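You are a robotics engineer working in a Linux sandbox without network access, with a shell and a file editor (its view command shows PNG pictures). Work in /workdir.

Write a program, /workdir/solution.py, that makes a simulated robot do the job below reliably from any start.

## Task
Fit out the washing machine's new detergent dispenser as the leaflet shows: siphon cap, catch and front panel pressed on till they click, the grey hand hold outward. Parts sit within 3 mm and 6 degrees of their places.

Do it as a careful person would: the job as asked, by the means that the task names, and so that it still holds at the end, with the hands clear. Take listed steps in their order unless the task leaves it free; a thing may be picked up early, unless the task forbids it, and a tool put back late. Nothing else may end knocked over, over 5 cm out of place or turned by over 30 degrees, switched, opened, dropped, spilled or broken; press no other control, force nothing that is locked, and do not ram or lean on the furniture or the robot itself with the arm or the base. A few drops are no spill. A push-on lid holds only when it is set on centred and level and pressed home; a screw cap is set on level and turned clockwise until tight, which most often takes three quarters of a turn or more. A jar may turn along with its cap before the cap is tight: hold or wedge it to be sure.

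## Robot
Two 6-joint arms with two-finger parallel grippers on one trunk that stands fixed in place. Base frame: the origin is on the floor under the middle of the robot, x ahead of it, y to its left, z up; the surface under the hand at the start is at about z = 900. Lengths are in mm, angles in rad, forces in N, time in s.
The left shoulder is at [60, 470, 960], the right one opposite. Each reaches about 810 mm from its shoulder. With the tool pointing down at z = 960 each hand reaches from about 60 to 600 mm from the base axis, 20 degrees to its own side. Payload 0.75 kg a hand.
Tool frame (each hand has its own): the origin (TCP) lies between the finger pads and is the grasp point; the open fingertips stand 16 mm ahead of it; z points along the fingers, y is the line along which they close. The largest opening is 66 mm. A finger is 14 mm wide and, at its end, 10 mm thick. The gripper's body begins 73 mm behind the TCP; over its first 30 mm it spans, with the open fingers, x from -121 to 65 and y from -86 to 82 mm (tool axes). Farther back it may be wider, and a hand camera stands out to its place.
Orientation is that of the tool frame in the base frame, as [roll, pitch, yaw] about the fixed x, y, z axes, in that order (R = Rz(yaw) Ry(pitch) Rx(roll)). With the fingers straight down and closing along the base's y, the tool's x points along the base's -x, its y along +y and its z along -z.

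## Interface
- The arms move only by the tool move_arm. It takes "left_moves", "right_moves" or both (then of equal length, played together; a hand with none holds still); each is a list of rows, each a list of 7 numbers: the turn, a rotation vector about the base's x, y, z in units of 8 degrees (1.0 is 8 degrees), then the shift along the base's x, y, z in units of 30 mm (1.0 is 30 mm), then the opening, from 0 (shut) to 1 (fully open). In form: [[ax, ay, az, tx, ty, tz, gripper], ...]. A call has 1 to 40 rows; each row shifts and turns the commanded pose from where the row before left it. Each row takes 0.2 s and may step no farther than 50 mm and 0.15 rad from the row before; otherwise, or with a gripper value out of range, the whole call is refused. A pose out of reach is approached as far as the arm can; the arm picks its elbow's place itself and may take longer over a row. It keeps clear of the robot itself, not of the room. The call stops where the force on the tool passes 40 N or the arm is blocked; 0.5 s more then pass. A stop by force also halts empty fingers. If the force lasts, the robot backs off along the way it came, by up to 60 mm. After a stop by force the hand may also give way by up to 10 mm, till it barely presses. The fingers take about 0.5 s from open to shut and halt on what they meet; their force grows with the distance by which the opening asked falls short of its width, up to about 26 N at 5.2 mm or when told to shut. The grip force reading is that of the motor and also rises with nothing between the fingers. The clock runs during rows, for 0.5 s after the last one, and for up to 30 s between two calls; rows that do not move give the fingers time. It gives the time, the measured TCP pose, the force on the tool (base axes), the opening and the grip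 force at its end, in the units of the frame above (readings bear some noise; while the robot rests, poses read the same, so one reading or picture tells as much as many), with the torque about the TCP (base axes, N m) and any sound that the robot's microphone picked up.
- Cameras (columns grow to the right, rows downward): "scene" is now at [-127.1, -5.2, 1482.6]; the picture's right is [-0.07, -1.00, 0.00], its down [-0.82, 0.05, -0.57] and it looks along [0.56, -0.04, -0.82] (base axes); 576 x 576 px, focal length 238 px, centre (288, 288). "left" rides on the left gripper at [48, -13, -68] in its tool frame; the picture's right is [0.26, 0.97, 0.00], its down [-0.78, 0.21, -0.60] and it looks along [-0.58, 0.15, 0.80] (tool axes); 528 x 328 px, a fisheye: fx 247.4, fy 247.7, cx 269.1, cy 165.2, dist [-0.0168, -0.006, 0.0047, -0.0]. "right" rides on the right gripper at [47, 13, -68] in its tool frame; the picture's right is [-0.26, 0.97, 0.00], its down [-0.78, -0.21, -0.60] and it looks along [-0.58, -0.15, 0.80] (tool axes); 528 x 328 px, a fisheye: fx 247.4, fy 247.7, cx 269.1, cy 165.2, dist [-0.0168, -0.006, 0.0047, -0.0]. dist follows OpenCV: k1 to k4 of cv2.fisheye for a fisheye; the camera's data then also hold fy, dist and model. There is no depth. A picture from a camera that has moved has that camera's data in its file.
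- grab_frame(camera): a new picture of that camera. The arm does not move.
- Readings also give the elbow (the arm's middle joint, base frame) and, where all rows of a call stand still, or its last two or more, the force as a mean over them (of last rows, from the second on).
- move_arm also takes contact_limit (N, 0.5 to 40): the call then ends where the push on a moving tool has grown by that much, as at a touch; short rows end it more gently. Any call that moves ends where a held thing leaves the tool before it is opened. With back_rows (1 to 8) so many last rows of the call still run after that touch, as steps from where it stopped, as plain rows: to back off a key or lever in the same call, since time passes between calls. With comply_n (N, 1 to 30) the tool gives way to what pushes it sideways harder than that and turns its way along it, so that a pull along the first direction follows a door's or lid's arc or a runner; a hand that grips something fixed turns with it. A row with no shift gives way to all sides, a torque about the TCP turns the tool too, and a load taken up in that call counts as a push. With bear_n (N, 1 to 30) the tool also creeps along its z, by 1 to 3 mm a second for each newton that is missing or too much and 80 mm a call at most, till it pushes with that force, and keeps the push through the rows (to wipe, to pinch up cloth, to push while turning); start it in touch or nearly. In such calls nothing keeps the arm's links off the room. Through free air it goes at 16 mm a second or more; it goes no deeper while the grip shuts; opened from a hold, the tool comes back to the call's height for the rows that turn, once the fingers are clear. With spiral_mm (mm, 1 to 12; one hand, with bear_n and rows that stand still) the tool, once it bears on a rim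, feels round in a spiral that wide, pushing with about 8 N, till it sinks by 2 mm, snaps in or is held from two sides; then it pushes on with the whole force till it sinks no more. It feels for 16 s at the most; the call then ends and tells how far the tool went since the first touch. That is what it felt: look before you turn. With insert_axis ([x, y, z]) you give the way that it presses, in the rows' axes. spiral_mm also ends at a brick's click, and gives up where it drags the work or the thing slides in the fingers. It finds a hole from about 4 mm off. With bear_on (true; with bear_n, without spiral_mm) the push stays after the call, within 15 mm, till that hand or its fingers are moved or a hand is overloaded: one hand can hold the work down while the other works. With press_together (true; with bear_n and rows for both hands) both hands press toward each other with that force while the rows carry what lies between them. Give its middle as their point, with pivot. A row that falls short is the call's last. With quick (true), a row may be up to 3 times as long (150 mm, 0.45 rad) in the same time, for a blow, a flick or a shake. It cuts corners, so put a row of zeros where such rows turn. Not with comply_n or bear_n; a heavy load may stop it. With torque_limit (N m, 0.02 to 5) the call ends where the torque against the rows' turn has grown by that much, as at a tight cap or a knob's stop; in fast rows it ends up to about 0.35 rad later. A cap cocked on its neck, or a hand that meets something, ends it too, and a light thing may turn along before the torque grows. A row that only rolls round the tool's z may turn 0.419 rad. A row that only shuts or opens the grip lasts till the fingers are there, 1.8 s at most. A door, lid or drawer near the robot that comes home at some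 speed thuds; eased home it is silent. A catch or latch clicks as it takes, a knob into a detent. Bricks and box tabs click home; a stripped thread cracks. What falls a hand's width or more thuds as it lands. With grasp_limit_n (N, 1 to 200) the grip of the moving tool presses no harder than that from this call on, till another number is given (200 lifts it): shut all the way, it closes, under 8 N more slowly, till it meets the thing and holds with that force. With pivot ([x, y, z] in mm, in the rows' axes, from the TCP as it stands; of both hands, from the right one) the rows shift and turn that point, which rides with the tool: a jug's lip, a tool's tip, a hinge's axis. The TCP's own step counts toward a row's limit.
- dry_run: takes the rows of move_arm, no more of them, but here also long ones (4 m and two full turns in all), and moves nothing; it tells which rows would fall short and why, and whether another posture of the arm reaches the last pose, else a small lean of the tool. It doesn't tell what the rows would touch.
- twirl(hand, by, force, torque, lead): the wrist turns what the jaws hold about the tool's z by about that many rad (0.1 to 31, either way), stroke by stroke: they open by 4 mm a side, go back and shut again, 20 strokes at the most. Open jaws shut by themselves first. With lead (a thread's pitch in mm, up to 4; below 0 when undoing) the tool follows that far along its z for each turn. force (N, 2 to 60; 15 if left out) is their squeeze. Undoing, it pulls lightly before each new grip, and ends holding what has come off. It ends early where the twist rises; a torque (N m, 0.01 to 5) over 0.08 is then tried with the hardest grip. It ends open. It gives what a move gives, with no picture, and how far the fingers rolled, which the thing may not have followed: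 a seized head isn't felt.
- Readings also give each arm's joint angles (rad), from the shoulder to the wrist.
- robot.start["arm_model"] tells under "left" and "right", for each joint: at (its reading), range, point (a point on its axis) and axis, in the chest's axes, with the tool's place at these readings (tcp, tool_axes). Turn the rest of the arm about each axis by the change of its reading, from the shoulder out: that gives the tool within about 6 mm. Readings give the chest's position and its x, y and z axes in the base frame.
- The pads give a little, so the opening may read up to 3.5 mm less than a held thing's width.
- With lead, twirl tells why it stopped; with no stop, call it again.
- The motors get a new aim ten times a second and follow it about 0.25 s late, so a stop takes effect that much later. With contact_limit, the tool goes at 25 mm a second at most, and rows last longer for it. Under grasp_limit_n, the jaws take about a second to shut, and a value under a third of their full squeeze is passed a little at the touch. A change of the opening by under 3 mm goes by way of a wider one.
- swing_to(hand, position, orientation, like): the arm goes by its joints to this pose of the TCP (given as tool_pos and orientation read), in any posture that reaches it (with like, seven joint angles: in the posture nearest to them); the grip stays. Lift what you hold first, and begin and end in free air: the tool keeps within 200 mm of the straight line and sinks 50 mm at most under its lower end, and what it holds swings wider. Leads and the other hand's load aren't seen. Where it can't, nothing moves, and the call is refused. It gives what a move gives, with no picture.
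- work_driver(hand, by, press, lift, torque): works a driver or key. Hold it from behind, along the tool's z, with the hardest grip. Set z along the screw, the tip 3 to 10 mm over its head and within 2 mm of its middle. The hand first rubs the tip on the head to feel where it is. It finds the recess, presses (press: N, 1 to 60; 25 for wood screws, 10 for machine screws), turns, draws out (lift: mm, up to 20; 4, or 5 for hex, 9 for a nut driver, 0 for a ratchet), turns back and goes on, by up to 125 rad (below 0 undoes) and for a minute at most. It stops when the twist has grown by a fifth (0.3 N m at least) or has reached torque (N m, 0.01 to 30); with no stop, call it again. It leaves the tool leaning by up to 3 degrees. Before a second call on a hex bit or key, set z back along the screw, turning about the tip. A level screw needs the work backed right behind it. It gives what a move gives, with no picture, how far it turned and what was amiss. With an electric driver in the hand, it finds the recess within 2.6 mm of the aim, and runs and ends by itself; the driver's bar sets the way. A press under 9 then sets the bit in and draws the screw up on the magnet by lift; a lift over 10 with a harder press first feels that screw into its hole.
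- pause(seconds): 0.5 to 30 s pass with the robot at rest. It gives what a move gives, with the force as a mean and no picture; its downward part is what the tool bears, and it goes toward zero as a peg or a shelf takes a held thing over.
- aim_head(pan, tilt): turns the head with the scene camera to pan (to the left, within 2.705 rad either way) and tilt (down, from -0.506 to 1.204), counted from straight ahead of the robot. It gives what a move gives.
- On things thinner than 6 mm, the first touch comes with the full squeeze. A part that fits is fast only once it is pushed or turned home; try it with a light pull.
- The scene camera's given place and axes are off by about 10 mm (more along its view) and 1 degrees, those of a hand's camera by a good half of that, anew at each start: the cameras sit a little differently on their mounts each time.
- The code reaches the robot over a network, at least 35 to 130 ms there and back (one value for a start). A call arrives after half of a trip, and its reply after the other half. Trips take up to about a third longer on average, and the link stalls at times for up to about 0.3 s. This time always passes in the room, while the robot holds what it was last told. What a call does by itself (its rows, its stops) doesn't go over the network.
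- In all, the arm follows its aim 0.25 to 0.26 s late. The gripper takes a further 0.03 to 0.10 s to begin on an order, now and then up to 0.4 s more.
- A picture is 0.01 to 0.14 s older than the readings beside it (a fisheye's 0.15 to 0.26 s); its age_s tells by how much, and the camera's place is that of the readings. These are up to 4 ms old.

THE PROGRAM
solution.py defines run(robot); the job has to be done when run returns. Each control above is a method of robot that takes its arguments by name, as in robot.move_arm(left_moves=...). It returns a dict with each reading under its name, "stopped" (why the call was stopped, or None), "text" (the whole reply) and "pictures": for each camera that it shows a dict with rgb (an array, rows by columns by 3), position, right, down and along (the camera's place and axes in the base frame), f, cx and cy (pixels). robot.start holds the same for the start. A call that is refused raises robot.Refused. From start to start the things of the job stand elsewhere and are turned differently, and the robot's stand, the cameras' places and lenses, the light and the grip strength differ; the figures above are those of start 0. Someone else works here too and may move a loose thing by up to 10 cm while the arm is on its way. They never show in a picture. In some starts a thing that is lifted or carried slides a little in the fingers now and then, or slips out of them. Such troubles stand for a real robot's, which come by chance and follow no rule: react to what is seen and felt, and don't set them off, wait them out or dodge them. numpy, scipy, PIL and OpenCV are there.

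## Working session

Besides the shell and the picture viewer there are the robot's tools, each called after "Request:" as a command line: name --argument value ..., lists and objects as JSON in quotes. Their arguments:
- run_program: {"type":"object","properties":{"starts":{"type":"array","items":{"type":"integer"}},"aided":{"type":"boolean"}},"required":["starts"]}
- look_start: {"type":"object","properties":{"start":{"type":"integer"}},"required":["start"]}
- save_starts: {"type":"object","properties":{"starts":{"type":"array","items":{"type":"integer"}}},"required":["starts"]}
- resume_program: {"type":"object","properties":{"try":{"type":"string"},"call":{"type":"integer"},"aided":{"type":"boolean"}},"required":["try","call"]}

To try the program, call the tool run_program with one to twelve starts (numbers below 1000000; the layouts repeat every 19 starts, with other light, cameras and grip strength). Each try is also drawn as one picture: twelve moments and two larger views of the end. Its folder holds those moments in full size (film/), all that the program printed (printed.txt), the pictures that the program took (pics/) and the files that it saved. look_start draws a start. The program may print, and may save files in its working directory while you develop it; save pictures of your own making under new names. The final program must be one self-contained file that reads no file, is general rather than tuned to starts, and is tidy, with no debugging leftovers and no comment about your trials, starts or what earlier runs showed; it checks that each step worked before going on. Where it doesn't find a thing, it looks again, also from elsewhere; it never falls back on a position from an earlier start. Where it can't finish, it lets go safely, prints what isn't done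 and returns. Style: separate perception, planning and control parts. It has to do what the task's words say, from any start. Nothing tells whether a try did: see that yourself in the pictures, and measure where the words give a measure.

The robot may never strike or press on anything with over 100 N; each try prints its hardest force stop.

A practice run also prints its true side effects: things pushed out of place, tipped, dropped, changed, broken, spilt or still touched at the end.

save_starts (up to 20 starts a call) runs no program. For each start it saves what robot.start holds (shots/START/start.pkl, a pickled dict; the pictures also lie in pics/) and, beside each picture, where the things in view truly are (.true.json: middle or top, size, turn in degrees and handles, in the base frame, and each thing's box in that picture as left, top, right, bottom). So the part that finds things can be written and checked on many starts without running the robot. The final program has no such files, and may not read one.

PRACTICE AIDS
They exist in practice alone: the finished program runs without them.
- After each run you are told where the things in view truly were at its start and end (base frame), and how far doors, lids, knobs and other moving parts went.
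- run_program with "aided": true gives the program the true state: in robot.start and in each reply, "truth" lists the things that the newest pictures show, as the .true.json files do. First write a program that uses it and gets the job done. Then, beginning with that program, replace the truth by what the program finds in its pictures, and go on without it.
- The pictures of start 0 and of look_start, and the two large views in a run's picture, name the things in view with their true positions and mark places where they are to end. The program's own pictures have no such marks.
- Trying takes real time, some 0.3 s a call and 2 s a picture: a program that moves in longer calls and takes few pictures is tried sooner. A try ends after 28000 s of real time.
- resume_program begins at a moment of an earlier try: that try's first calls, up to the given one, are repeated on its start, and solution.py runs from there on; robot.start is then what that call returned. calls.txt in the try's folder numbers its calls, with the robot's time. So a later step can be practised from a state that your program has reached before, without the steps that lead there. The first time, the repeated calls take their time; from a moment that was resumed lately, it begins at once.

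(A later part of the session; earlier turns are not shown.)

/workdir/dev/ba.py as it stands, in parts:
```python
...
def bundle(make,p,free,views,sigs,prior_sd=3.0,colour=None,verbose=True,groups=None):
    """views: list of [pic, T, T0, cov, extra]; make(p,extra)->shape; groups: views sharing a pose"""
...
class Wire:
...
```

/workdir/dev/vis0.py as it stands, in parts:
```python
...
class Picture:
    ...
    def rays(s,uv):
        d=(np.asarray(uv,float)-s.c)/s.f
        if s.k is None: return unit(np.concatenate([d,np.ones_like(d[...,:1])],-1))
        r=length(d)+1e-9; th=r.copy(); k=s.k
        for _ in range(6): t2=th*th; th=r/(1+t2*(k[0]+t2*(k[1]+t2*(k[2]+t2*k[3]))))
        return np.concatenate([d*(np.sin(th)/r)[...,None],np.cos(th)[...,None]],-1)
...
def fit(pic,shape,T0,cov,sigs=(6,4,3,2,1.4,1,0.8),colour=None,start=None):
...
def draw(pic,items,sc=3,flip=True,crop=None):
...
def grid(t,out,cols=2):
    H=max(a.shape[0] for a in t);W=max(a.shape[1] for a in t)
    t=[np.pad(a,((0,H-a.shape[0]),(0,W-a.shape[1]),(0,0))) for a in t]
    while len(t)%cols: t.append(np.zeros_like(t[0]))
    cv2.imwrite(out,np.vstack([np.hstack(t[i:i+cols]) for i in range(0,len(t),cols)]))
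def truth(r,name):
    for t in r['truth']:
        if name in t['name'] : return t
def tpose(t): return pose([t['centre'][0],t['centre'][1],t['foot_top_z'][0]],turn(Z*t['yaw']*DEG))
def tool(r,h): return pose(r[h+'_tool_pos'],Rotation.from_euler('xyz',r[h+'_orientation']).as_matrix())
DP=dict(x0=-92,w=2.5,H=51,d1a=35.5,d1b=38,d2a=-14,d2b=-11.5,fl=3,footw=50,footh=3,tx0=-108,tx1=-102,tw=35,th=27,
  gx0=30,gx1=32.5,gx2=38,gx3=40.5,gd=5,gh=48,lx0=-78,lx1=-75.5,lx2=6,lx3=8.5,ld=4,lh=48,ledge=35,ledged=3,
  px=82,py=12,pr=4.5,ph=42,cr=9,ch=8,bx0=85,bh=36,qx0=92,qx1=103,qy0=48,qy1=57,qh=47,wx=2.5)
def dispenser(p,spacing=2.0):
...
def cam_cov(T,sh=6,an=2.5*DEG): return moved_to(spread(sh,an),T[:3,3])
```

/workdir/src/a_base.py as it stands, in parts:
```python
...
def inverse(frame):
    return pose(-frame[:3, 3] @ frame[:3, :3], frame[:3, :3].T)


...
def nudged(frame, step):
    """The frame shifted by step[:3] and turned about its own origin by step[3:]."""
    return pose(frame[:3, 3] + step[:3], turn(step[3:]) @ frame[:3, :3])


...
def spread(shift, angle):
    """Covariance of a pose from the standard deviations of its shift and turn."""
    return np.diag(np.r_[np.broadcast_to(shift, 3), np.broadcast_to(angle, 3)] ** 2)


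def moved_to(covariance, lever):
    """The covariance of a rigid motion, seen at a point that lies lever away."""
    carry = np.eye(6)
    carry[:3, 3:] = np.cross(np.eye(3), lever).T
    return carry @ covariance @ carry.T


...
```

View /workdir/view/a.png

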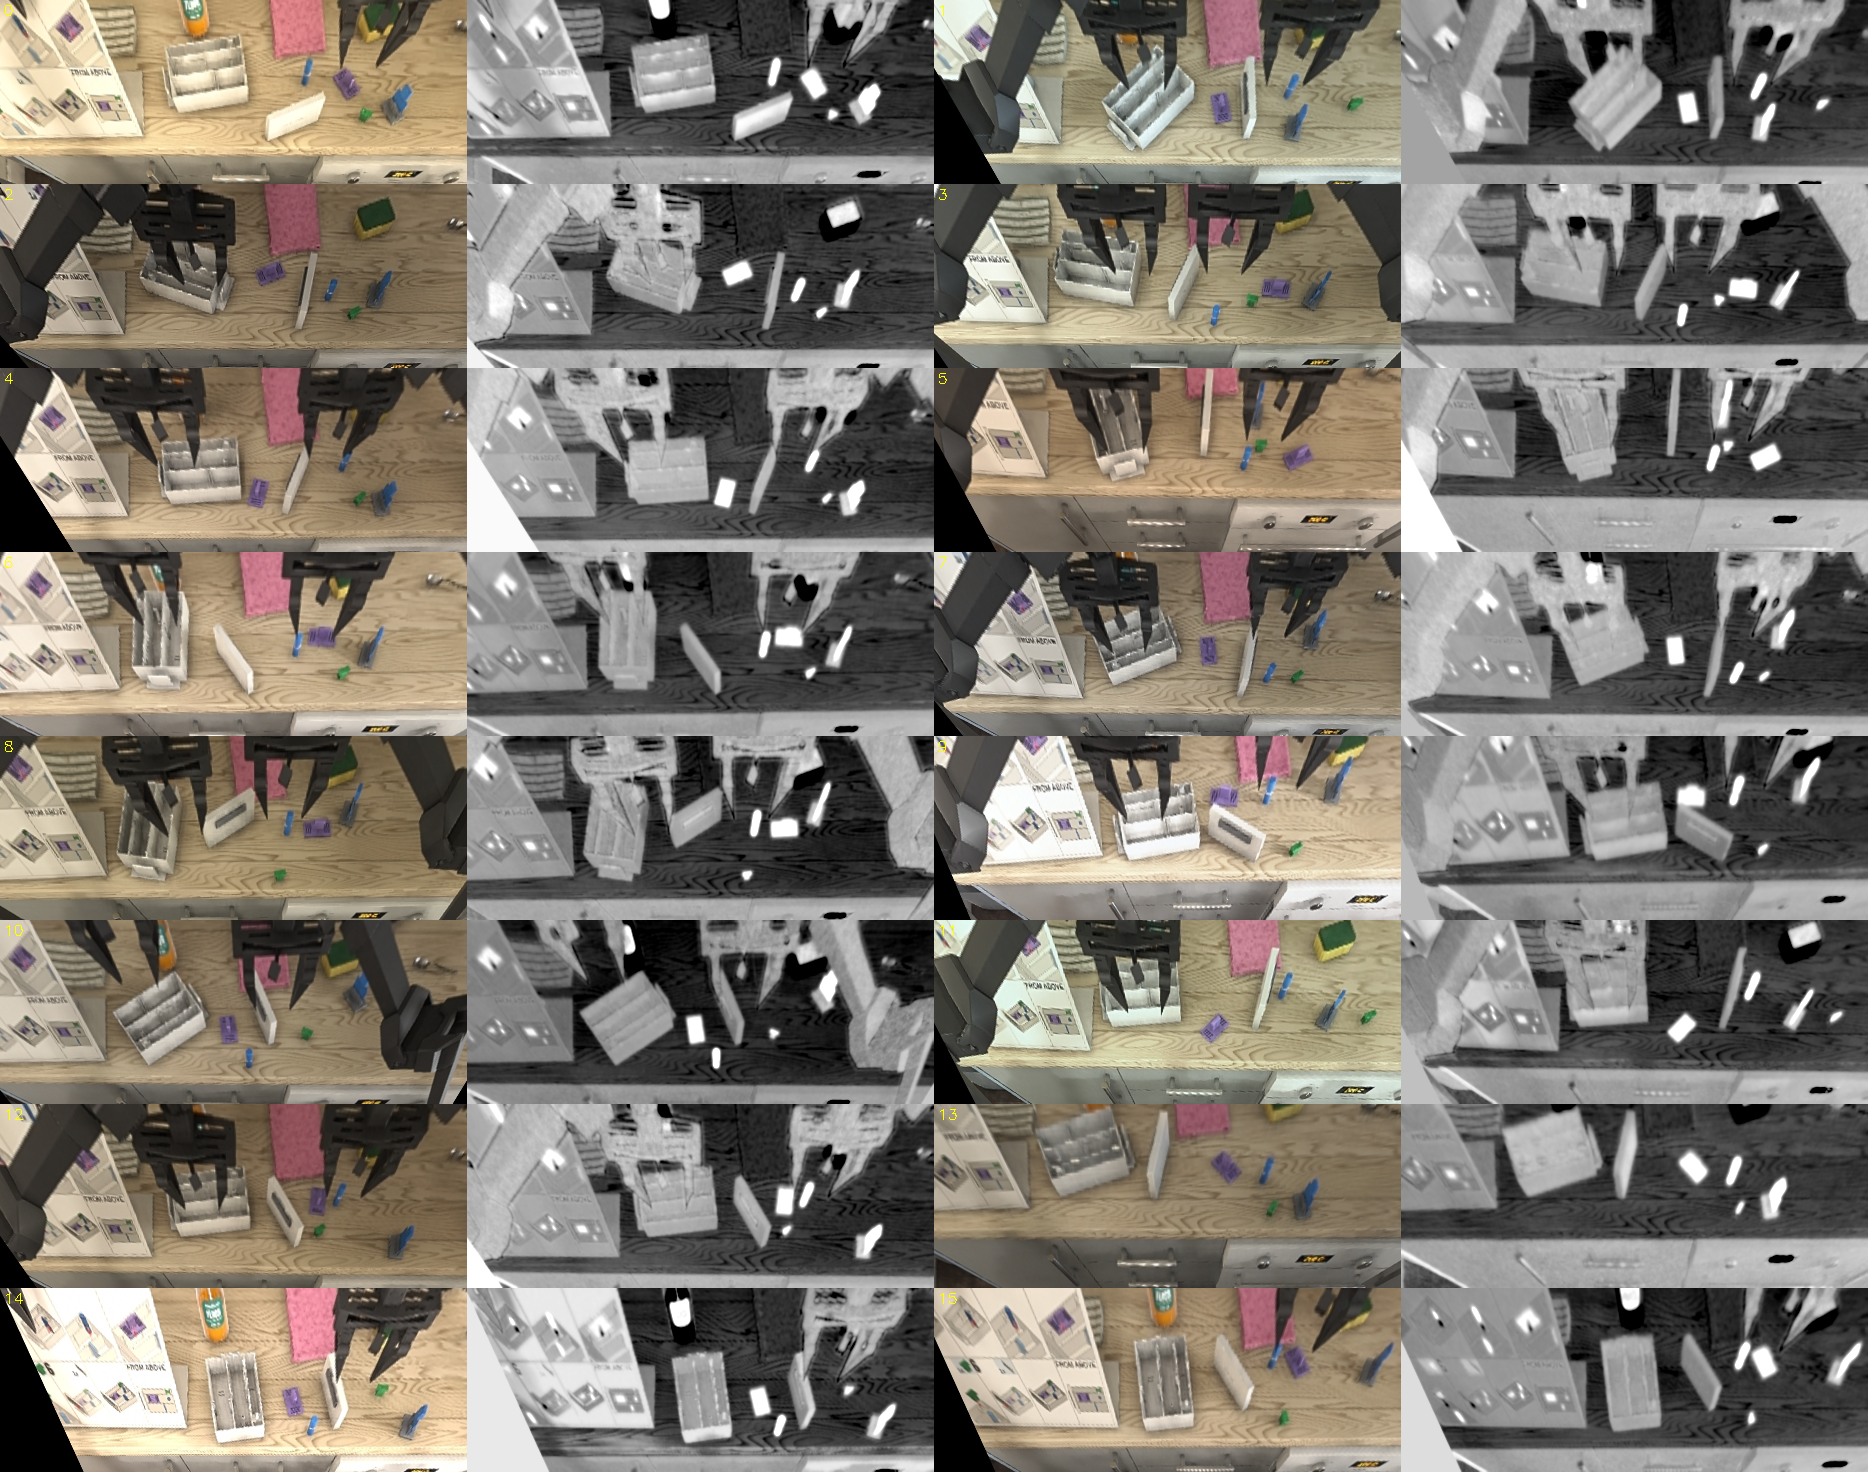

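```bash
cd /workdir; cat >> dev/ba.py <<'E'
from scipy.spatial import ConvexHull
class Hull:
    def __init__(s,V): s.V=np.array(V,float); s.planes=np.unique(ConvexHull(s.V).equations.round(5),axis=0)
    def entry(s,o,d,m=0):
        a=s.planes[:,:3]@o+s.planes[:,3]-m; b=d@s.planes[:,:3].T; t=-a/np.where(np.abs(b)<1e-9,1e-9,b)
        lo=np.maximum(np.where(b<0,t,-1e9).max(1),0); hi=np.where(b>=0,t,1e9).min(1); return np.where(lo<hi,lo,np.inf)
def finger_hulls(o):
    H=[]
    inner=lambda z:0.097*(16-z)
    wedge=[(x,y,16) for x in(-4.85,4.85) for y in(0,2.3)]+[(17,inner(-40),-40),(16.3,25,-39),(-26,inner(-45),-45),(-26,22,-45)]
    base=[(x,y,z) for x,z in((17,-39),(-26,-44),(-33,-66),(17,-76),(-33,-76)) for y in(inner(z),27)]
    bulge=[(14.5+10.5*np.cos(a),y,-52+10.5*np.sin(a)) for a in np.arange(12)*np.pi/6 for y in(6,26.5)]
    for s in(-1,1):
        for V in(wedge,base,bulge): V=np.array(V); H.append(Hull(np.c_[V[:,0],s*(o/2+V[:,1]),V[:,2]]))
    return H
def open_wire(o=66):
    segs=[]
    for s in(-1,1):
        f=lambda x,y,z:np.array((x,s*(o/2+y),z))
        A,B,G,Ao,Do=f(4.85,0,16),f(-4.85,0,16),f(-26.06,5.75,-45),f(4.85,2.3,16),f(16.12,24.68,-38)
        segs+=[(A,B,(0,0,-1),10),(Ao,Ao*.25+.75*Do,(0,-s,0),40),(B,G,(1,0,0),40)]
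    return Wire(segs)
def mount(d,c,h):
    pic=Picture(c); pic.mask[:]=False; pic.col=np.sqrt(pic.col+10)*16; rng=np.random.default_rng(0)
    T0=inverse(pic.camera)@tool(d,h); cov=moved_to(spread((4,4,8),0.5*DEG),T0[:3,3]); S=open_wire(d[h+'_opening'])
    T,q,_=max((fit(pic,S,T0,cov,(8,5,3,2,1,.8),colour=-np.ones(3),start=nudged(T0,rng.multivariate_normal(np.zeros(6),cov))) for k in range(25)),key=lambda a:a[1])
    return inverse(T),q
def set_mask(pic,M,o):
    h,w=pic.mask.shape; uu,vv=np.meshgrid(np.arange(0,w,2)+.5,np.arange(0,h,2)+.5); r=pic.rays(np.c_[uu.ravel(),vv.ravel()]); d=r@M[:3,:3].T
    dep=np.min([H.entry(M[:3,3],d) for H in finger_hulls(o)],0); dep[r[:,2]<np.cos(1.08)]=0
    dep=cv2.resize(np.minimum(dep,1e4).reshape(uu.shape).astype(np.float32),(w,h),interpolation=cv2.INTER_NEAREST)
    pic.depth=cv2.erode(dep,np.ones((7,7))); pic.mask=pic.depth<9e3
def load(run):
    L=pickle.load(open(f'/workdir/runs/{run}/log.pkl','rb')); M={}
    for r in L:
        h=list(r['pictures'])[0]; r['h']=h; r['pic']=Picture(r['pictures'][h])
        if h!='scene' and h not in M and r['last'][h+'_opening']>60: M[h],q=mount(r['last'],r['pictures'][h],h); print(run,h,M[h][:3,3],q)
    for r in L:
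        if r['h']!='scene': set_mask(r['pic'],M[r['h']],r['last'][r['h']+'_opening']); r['M']=M[r['h']]
    return L
E
cat > dev/g6.py <<'E'
from ba import *
A=load('004_start6')[:21]; B=load('003_start0')[8:14]; C=load('005_start3')
ims=[]
for r in (A[3],C[4],C[6],C[7]):
    im=r['pic'].rgb[:,:,::-1].copy(); im[r['pic'].mask,2]=160; ims.append(cv2.resize(im,None,fx=1.4,fy=1.4)[::-1,::-1])
grid(ims,'view/b.png')
L=A+B+[C[i] for i in(0,8,16,30)]; S4=dispenser(DP,6); rng=np.random.default_rng(0); views=[]
for i,r in enumerate(L):
    pic=r['pic']; W=tpose(truth(r,'detergent')); T0=inverse(pic.camera)@W; cov=cam_cov(T0)
    best=max((fit(pic,S4,T0,cov,(6,4,2.5,1.5,1),start=nudged(T0,rng.multivariate_normal(np.zeros(6),cov*0.6))) for k in range(20)),key=lambda a:a[1]*len(a[2]['P']))
    views.append([pic,best[0],T0,cov,0])
p={k:v+rng.uniform(-.01,.01) for k,v in DP.items()}
p.update(gx0=28.51,gx1=31.02,gx2=36.53,gx3=39.04,lx0=-79.01,lx1=-76.52,lx2=5.03,lx3=7.54,ledge=40.01,tx0=-111.02,tx1=-105.03,tw=32.01,qy0=50.01,qy1=59.02,qx0=94.03,qx1=105.04,px=83.01,py=13.02)
free=[k for k in DP if k not in('fl',)]
p,Q=bundle(lambda p,e:dispenser(p),p,free,views,(3,2.5,2,1.5,1.2,1,.8,.8))
print(np.round(Q,2)); pickle.dump((p,views),open('dev/disp_ba.pkl','wb'))
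S=dispenser(p,1); grid([draw(views[i][0],[(S,views[i][1],(0,0,255))],1.8) for i in (2,7,11,20)],'view/a.png')
E
time python3 dev/g6.py
```

```text
004_start6 left [ 48.41 -16.2  -66.91] 0.8989926153195944
004_start6 right [ 47.63  14.99 -76.25] 0.7790660306129599
003_start0 left [ 42.63 -14.31 -65.14] 0.924591633508909
005_start3 left [ 47.66 -19.44 -71.97] 0.88058440698581
005_start3 right [ 36.39  17.47 -66.68] 0.8337618331299336
3 q 0.728
2.5 q 0.722
2 q 0.702
1.5 q 0.679
1.2 q 0.657
1 q 0.602
0.8 q 0.585
0.8 q 0.591
x0=-92.37(0.08), w=2.95(0.03), H=44.25(0.23), d1a=39.71(0.04), d1b=39.76(0.04), d2a=-11.33(0.04), d2b=-11.33(0.04), footw=50.07(0.13), footh=4.08(0.33), tx0=-116.84(0.14), tx1=-102.48(0.13), tw=30.01(0.16), th=15.09(0.33), gx0=30.69(0.10), gx1=30.45(0.11), gx2=35.01(0.11), gx3=34.92(0.11), gd=7.66(0.06), gh=42.26(0.27), lx0=-76.46(0.10), lx1=-76.30(0.10), lx2=8.76(0.11), lx3=11.66(0.10), ld=5.36(0.05), lh=42.23(0.27), ledge=31.76(0.25), ledged=2.03(0.06), px=81.06(0.12), py=13.68(0.08), pr=5.10(0.06), ph=37.42(0.28), cr=9.54(0.11), ch=7.61(0.33), bx0=76.67(0.21), bh=38.75(0.30), qx0=82.13(0.24), qx1=94.38(0.28), qy0=49.34(0.16), qy1=57.58(0.18), qh=48.34(0.30), wx=3.00(0.05)
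[0.6  0.6  0.56 0.59 0.57 0.65 0.66 0.62 0.46 0.59 0.57 0.63 0.5  0.57 0.58 0.47 0.54 0.49 0.54 0.52 0.48 0.64 0.66 0.66 0.66 0.48 0.65 0.68 0.63 0.73 0.73]
real	5m8.602s
user	5m14.422s
sys	0m7.102s
```

View /workdir/view/a.png

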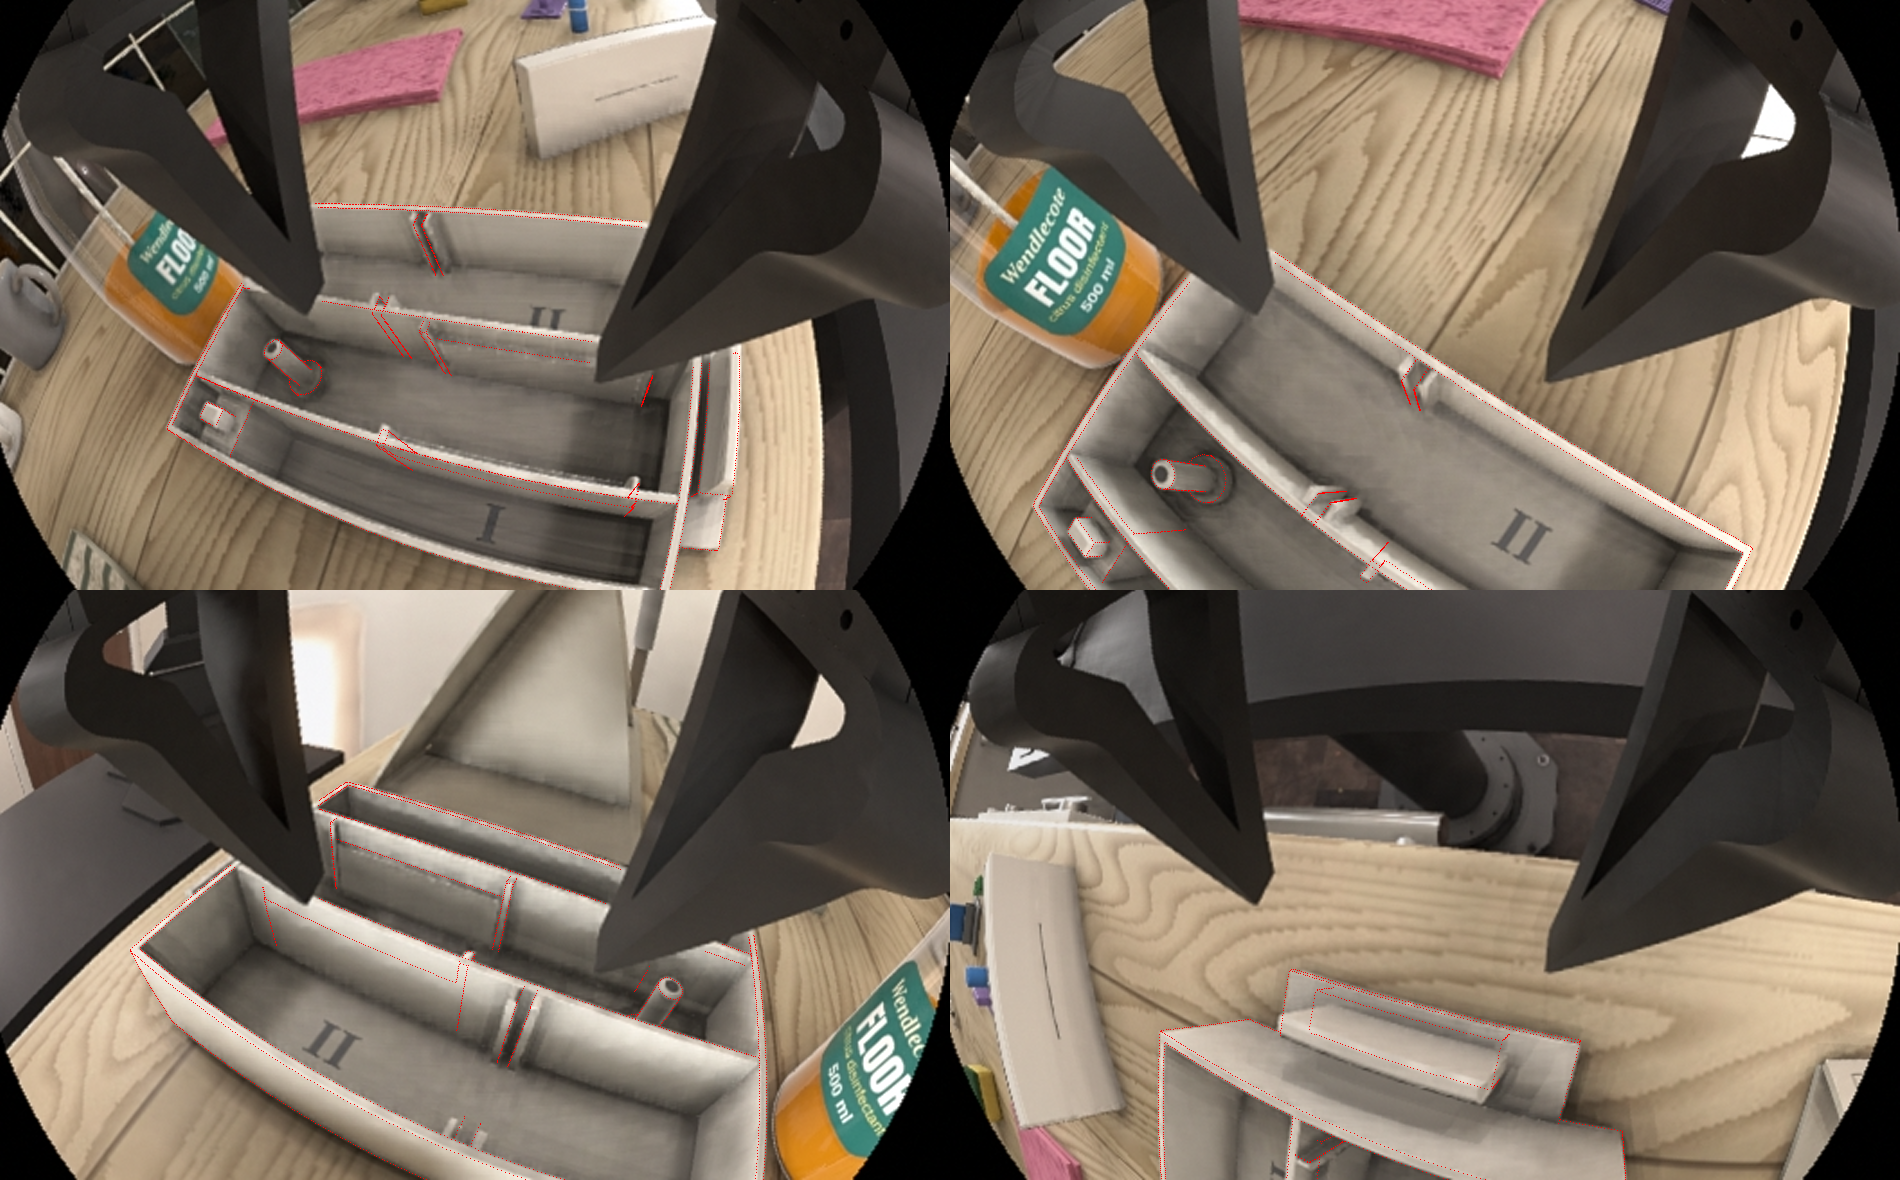

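View /workdir/view/b.png

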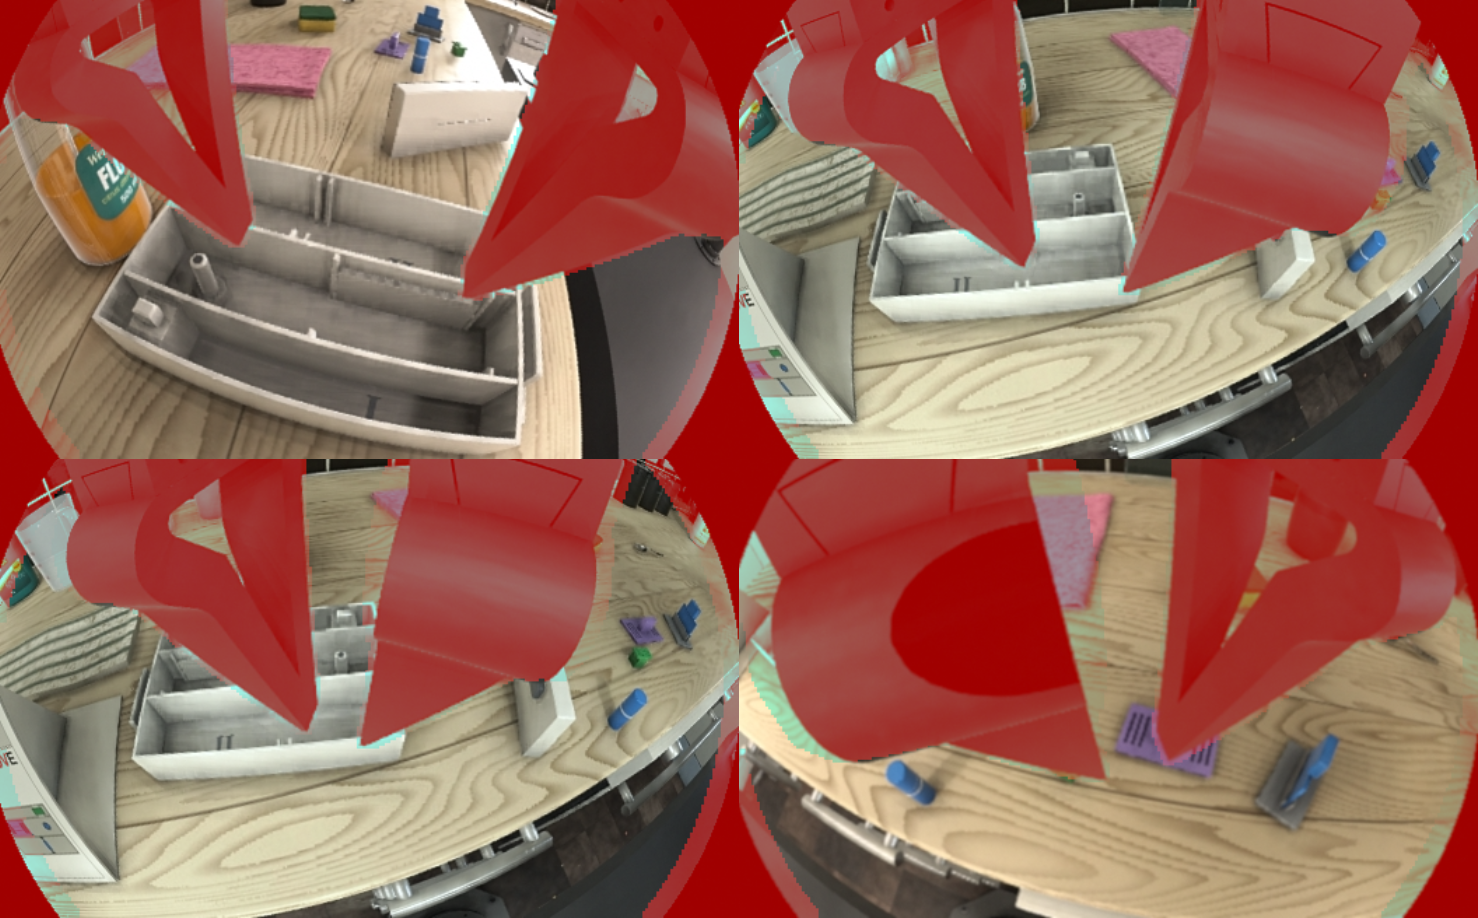

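```bash
cd /workdir; ls -la . src dev view runs; cat src/a_base.py src/b_shape.py
```

```text
.:
total 44
drwxr-xr-x  9 agent agent 4096 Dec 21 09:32 .
drwxr-xr-x 22 root  root  4096 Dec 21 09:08 ..
drwxr-xr-x  2 agent agent 4096 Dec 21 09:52 dev
drwxr-xr-x  2 agent agent 4096 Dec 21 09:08 pics
drwxr-xr-x  6 agent agent 4096 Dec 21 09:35 runs
drwxr-xr-x 21 agent agent 4096 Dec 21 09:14 shots
-rw-r--r--  1 agent agent 6501 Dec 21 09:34 solution.py
drwxr-xr-x  2 agent agent 4096 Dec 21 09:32 src
drwxr-xr-x  3 agent agent 4096 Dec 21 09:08 start0
drwxr-xr-x  2 agent agent 4096 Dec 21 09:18 view

dev:
total 119408
drwxr-xr-x 2 agent agent      4096 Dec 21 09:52 .
drwxr-xr-x 9 agent agent      4096 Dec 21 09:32 ..
-rw-r--r-- 1 agent agent      5166 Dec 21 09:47 ba.py
-rw-r--r-- 1 agent agent 107424233 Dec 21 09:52 disp_ba.pkl
-rw-r--r-- 1 agent agent  14773719 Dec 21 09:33 disp_views.pkl
-rw-r--r-- 1 agent agent       906 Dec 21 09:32 g1.py
-rw-r--r-- 1 agent agent       739 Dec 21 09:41 g2.py
-rw-r--r-- 1 agent agent      2140 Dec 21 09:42 g3.py
-rw-r--r-- 1 agent agent      1854 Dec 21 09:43 g4.py
-rw-r--r-- 1 agent agent       711 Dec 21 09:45 g5.py
-rw-r--r-- 1 agent agent      1235 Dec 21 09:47 g6.py
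-rw-r--r-- 1 agent agent      1067 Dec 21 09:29 geo0.py
-rw-r--r-- 1 agent agent       985 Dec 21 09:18 sheet.py
-rw-r--r-- 1 agent agent      1058 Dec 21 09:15 summ.py
-rw-r--r-- 1 agent agent       304 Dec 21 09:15 v1.py
-rw-r--r-- 1 agent agent      6230 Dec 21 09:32 vis0.py
-rw-r--r-- 1 agent agent      5079 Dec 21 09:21 xlib.py

runs:
total 24
drwxr-xr-x 6 agent agent 4096 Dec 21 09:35 .
drwxr-xr-x 9 agent agent 4096 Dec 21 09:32 ..
drwxr-xr-x 3 agent agent 4096 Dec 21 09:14 002_start1
drwxr-xr-x 4 agent agent 4096 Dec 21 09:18 003_start0
drwxr-xr-x 4 agent agent 4096 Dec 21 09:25 004_start6
drwxr-xr-x 4 agent agent 4096 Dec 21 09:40 005_start3

src:
total 20
drwxr-xr-x 2 agent agent 4096 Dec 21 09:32 .
drwxr-xr-x 9 agent agent 4096 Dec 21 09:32 ..
-rw-r--r-- 1 agent agent 2282 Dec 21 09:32 a_base.py
-rw-r--r-- 1 agent agent 6203 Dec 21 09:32 b_shape.py

view:
total 16904
drwxr-xr-x 2 agent agent    4096 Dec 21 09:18 .
drwxr-xr-x 9 agent agent    4096 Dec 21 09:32 ..
-rw-r--r-- 1 agent agent 2834874 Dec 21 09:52 a.png
-rw-r--r-- 1 agent agent 1660542 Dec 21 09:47 b.png
-rw-r--r-- 1 agent agent 3153977 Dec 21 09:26 c.png
-rw-r--r-- 1 agent agent 3035085 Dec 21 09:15 scenes0.png
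-rw-r--r-- 1 agent agent 3024072 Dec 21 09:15 scenes1.png
-rw-r--r-- 1 agent agent 3051131 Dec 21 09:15 scenes2.png
-rw-r--r-- 1 agent agent  526508 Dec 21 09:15 scenes3.png
"""Fit out a detergent dispenser: flap, siphon cap, cover, catch and front panel.

Lengths are in mm and angles in rad. A pose is a 4 x 4 matrix, in the base frame
unless its name says otherwise. The file has four parts: geometry, perception,
planning and control.
"""
import itertools
from dataclasses import dataclass, field

import cv2
import numpy as np
from scipy.spatial.transform import Rotation

# =============================================================================
# Geometry
# =============================================================================
X, Y, Z = np.eye(3)
DEG = np.pi / 180


def turn(vector):
    return cv2.Rodrigues(np.asarray(vector, float))[0]


def turn_of(matrix):
    return Rotation.from_matrix(matrix[:3, :3]).as_rotvec()


def pose(position=(0, 0, 0), rotation=None):
    result = np.eye(4)
    result[:3, 3] = position
    if rotation is not None:
        result[:3, :3] = rotation
    return result


def inverse(frame):
    return pose(-frame[:3, 3] @ frame[:3, :3], frame[:3, :3].T)


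def apply(frame, points):
    return np.asarray(points, float) @ frame[:3, :3].T + frame[:3, 3]


def nudged(frame, step):
    """The frame shifted by step[:3] and turned about its own origin by step[3:]."""
    return pose(frame[:3, 3] + step[:3], turn(step[3:]) @ frame[:3, :3])


def step_between(start, end):
    return np.r_[end[:3, 3] - start[:3, 3], turn_of(end[:3, :3] @ start[:3, :3].T)]


def shifted(frame, shift):
    return pose(frame[:3, 3] + shift, frame[:3, :3])


def yaw_of(frame):
    return np.arctan2(frame[1, 0], frame[0, 0])


def length(vectors):
    return np.linalg.norm(vectors, axis=-1)


def unit(vectors):
    return vectors / (length(vectors)[..., None] + 1e-12)


def spread(shift, angle):
    """Covariance of a pose from the standard deviations of its shift and turn."""
    return np.diag(np.r_[np.broadcast_to(shift, 3), np.broadcast_to(angle, 3)] ** 2)


def moved_to(covariance, lever):
    """The covariance of a rigid motion, seen at a point that lies lever away."""
    carry = np.eye(6)
    carry[:3, 3:] = np.cross(np.eye(3), lever).T
    return carry @ covariance @ carry.T


def rotated(covariance, rotation):
    both = np.kron(np.eye(2), rotation[:3, :3])
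    return both @ covariance @ both.T


class Shape:
    """A union of boxes (x0, x1, y0, y1, z0, z1, rounding) and upright
    cylinders (x, y, radius, z0, z1, rounding), with points along its edges."""

    def __init__(self, boxes=(), cylinders=(), spacing=2.0):
        self.boxes = np.array(boxes, float).reshape(-1, 7)
        self.cylinders = np.array(cylinders, float).reshape(-1, 6)
        self.spacing = spacing
        self.low, self.high = self.boxes[:, 0:6:2], self.boxes[:, 1:6:2]
        rows = [edge for box in self.boxes for edge in self._box_edges(box)]
        rows += [edge for cylinder in self.cylinders for edge in self._rims(cylinder)]
        point, tangent, first, second, rounding = (np.concatenate(a) for a in zip(*rows))
        beside = [self.contains(point + 0.3 * (a * first + b * second))
                  for a, b in ((1, -1), (-1, 1), (1, 1))]
        keep = ~np.any(beside, axis=0)
        self.source = np.repeat(np.arange(len(rows)), [len(row[0]) for row in rows])[keep]
        self.point, self.tangent, self.first, self.second, self.rounding = (
            a[keep] for a in (point, tangent, first, second, rounding))

    def _stations(self, start, end):
        count = max(1, round((end - start) / self.spacing))
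        return start + (np.arange(count) + 0.5) * (end - start) / count

    def _box_edges(self, box):
        limits, rounding = box[:6].reshape(3, 2), box[6]
        for along, (a, b) in enumerate(((1, 2), (2, 0), (0, 1))):
            stations = self._stations(limits[along, 0] + rounding, limits[along, 1] - rounding)
            for i, j in itertools.product((0, 1), repeat=2):
                point = np.zeros((len(stations), 3))
                point[:, along], point[:, a], point[:, b] = stations, limits[a, i], limits[b, j]
                axes = np.eye(3)[[along, a, b]] * [[1], [2 * i - 1], [2 * j - 1]]
                yield (point, *(np.tile(axis, (len(point), 1)) for axis in axes),
                       np.full(len(point), rounding))

    def _rims(self, cylinder):
        x, y, radius, bottom, top, rounding = cylinder
        angle = self._stations(0, 2 * np.pi * radius) / radius
        outward = np.c_[np.cos(angle), np.sin(angle), 0 * angle]
        for height, side in ((bottom, -1), (top, 1)):
            yield (outward * radius + (x, y, height), np.cross(Z, outward), outward,
                   np.tile(side * Z, (len(angle), 1)), np.full(len(angle), rounding))

    def distance(self, points):
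        """How far the points lie outside the shape (below zero inside)."""
        points = points[:, None]
        beyond = [np.maximum(self.low - points, points - self.high)]
        x, y, radius, bottom, top, _ = self.cylinders.T
        radial = np.hypot(points[..., 0] - x, points[..., 1] - y) - radius
        axial = np.maximum(bottom - points[..., 2], points[..., 2] - top)
        beyond.append(np.stack([radial, axial, np.minimum(radial, 0) - 1e3], -1))
        beyond = np.concatenate(beyond, 1)
        return (length(np.maximum(beyond, 0)) + np.minimum(beyond.max(-1), 0)).min(1)

    def contains(self, points):
        return self.distance(points) < 0

    def hides(self, points, eye):
        """Which of the points the shape hides from an eye."""
        ray = eye - points
        ray[np.abs(ray) < 1e-9] = 1e-9
        a = (self.low - points[:, None]) / ray[:, None]
        b = (self.high - points[:, None]) / ray[:, None]
        enter, leave = np.minimum(a, b).max(-1), np.maximum(a, b).min(-1)
        hidden = (np.maximum(enter, 0) < np.minimum(leave, 1)).any(1)
        for x, y, radius, bottom, top, _ in self.cylinders:
            offset, flat = points[:, :2] - (x, y), ray[:, :2]
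            ends = (np.array([bottom, top]) - points[:, 2:]) / ray[:, 2:]
            first, last = np.maximum(ends.min(1), 0), np.minimum(ends.max(1), 1)
            nearest = np.clip(-(offset * flat).sum(1) / (flat * flat).sum(1), first, last)
            hidden |= (first < last) & (length(offset + nearest[:, None] * flat) < radius)
        return hidden

    def edges_from(self, eye):
        """The edges that an eye sees: points, tangents, the way to the side that
        faces up or (on an outline) into the shape, and kind: 0 crease, 1 outline,
        2 crease of a top face, 3 outline of a top face."""
        sight = unit(eye - self.point)
        facing_1, facing_2 = (sight * self.first).sum(1), (sight * self.second).sum(1)
        corner = self.first + self.second
        outline = (facing_1 > 0) != (facing_2 > 0)
        across = unit(np.cross(self.tangent, sight))
        across *= np.sign((across * corner).sum(1))[:, None]
        normal = np.where(outline[:, None], across, unit(corner))
        point = self.point + self.rounding[:, None] * (normal - corner)
        top_1 = (self.first[:, 2] > 0.5) & (facing_1 > 0)
        top_2 = (self.second[:, 2] > 0.5) & (facing_2 > 0)
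        inward = np.where(top_1[:, None], -self.second, -self.first)
        inward = np.where(outline[:, None], -across, inward)
        seen = np.maximum(facing_1, facing_2) > 0
        seen &= outline | (np.minimum(facing_1, facing_2) > 0.08)
        rows = [(point, self.point + 0.05 * corner, self.tangent, inward,
                 outline + 2 * (top_1 | top_2), seen, self.source)]
        for k, (x, y, radius, bottom, top, rounding) in enumerate(self.cylinders):
            height = self._stations(bottom + rounding, top - rounding)[:, None]
            bearing = np.arctan2(eye[1] - y, eye[0] - x)
            opening = np.arccos(min(1, radius / np.hypot(eye[0] - x, eye[1] - y)))
            for angle in (bearing - opening, bearing + opening):
                outward = np.array([np.cos(angle), np.sin(angle), 0]) + 0 * height
                side = outward * radius + (x, y, 0) + height * Z
                ones = np.ones(len(side), int)
                rows.append((side, side + 0.1 * outward, Z + 0 * side, -outward, ones,
                             ones > 0, ones * (-1 - k)))
        point, probe, tangent, inward, kind, seen, source = (np.concatenate(a) for a in zip(*rows))
        seen[seen] = ~self.hides(probe[seen], eye)
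        self.last_seen = seen
        return point[seen], tangent[seen], inward[seen], kind[seen]
```

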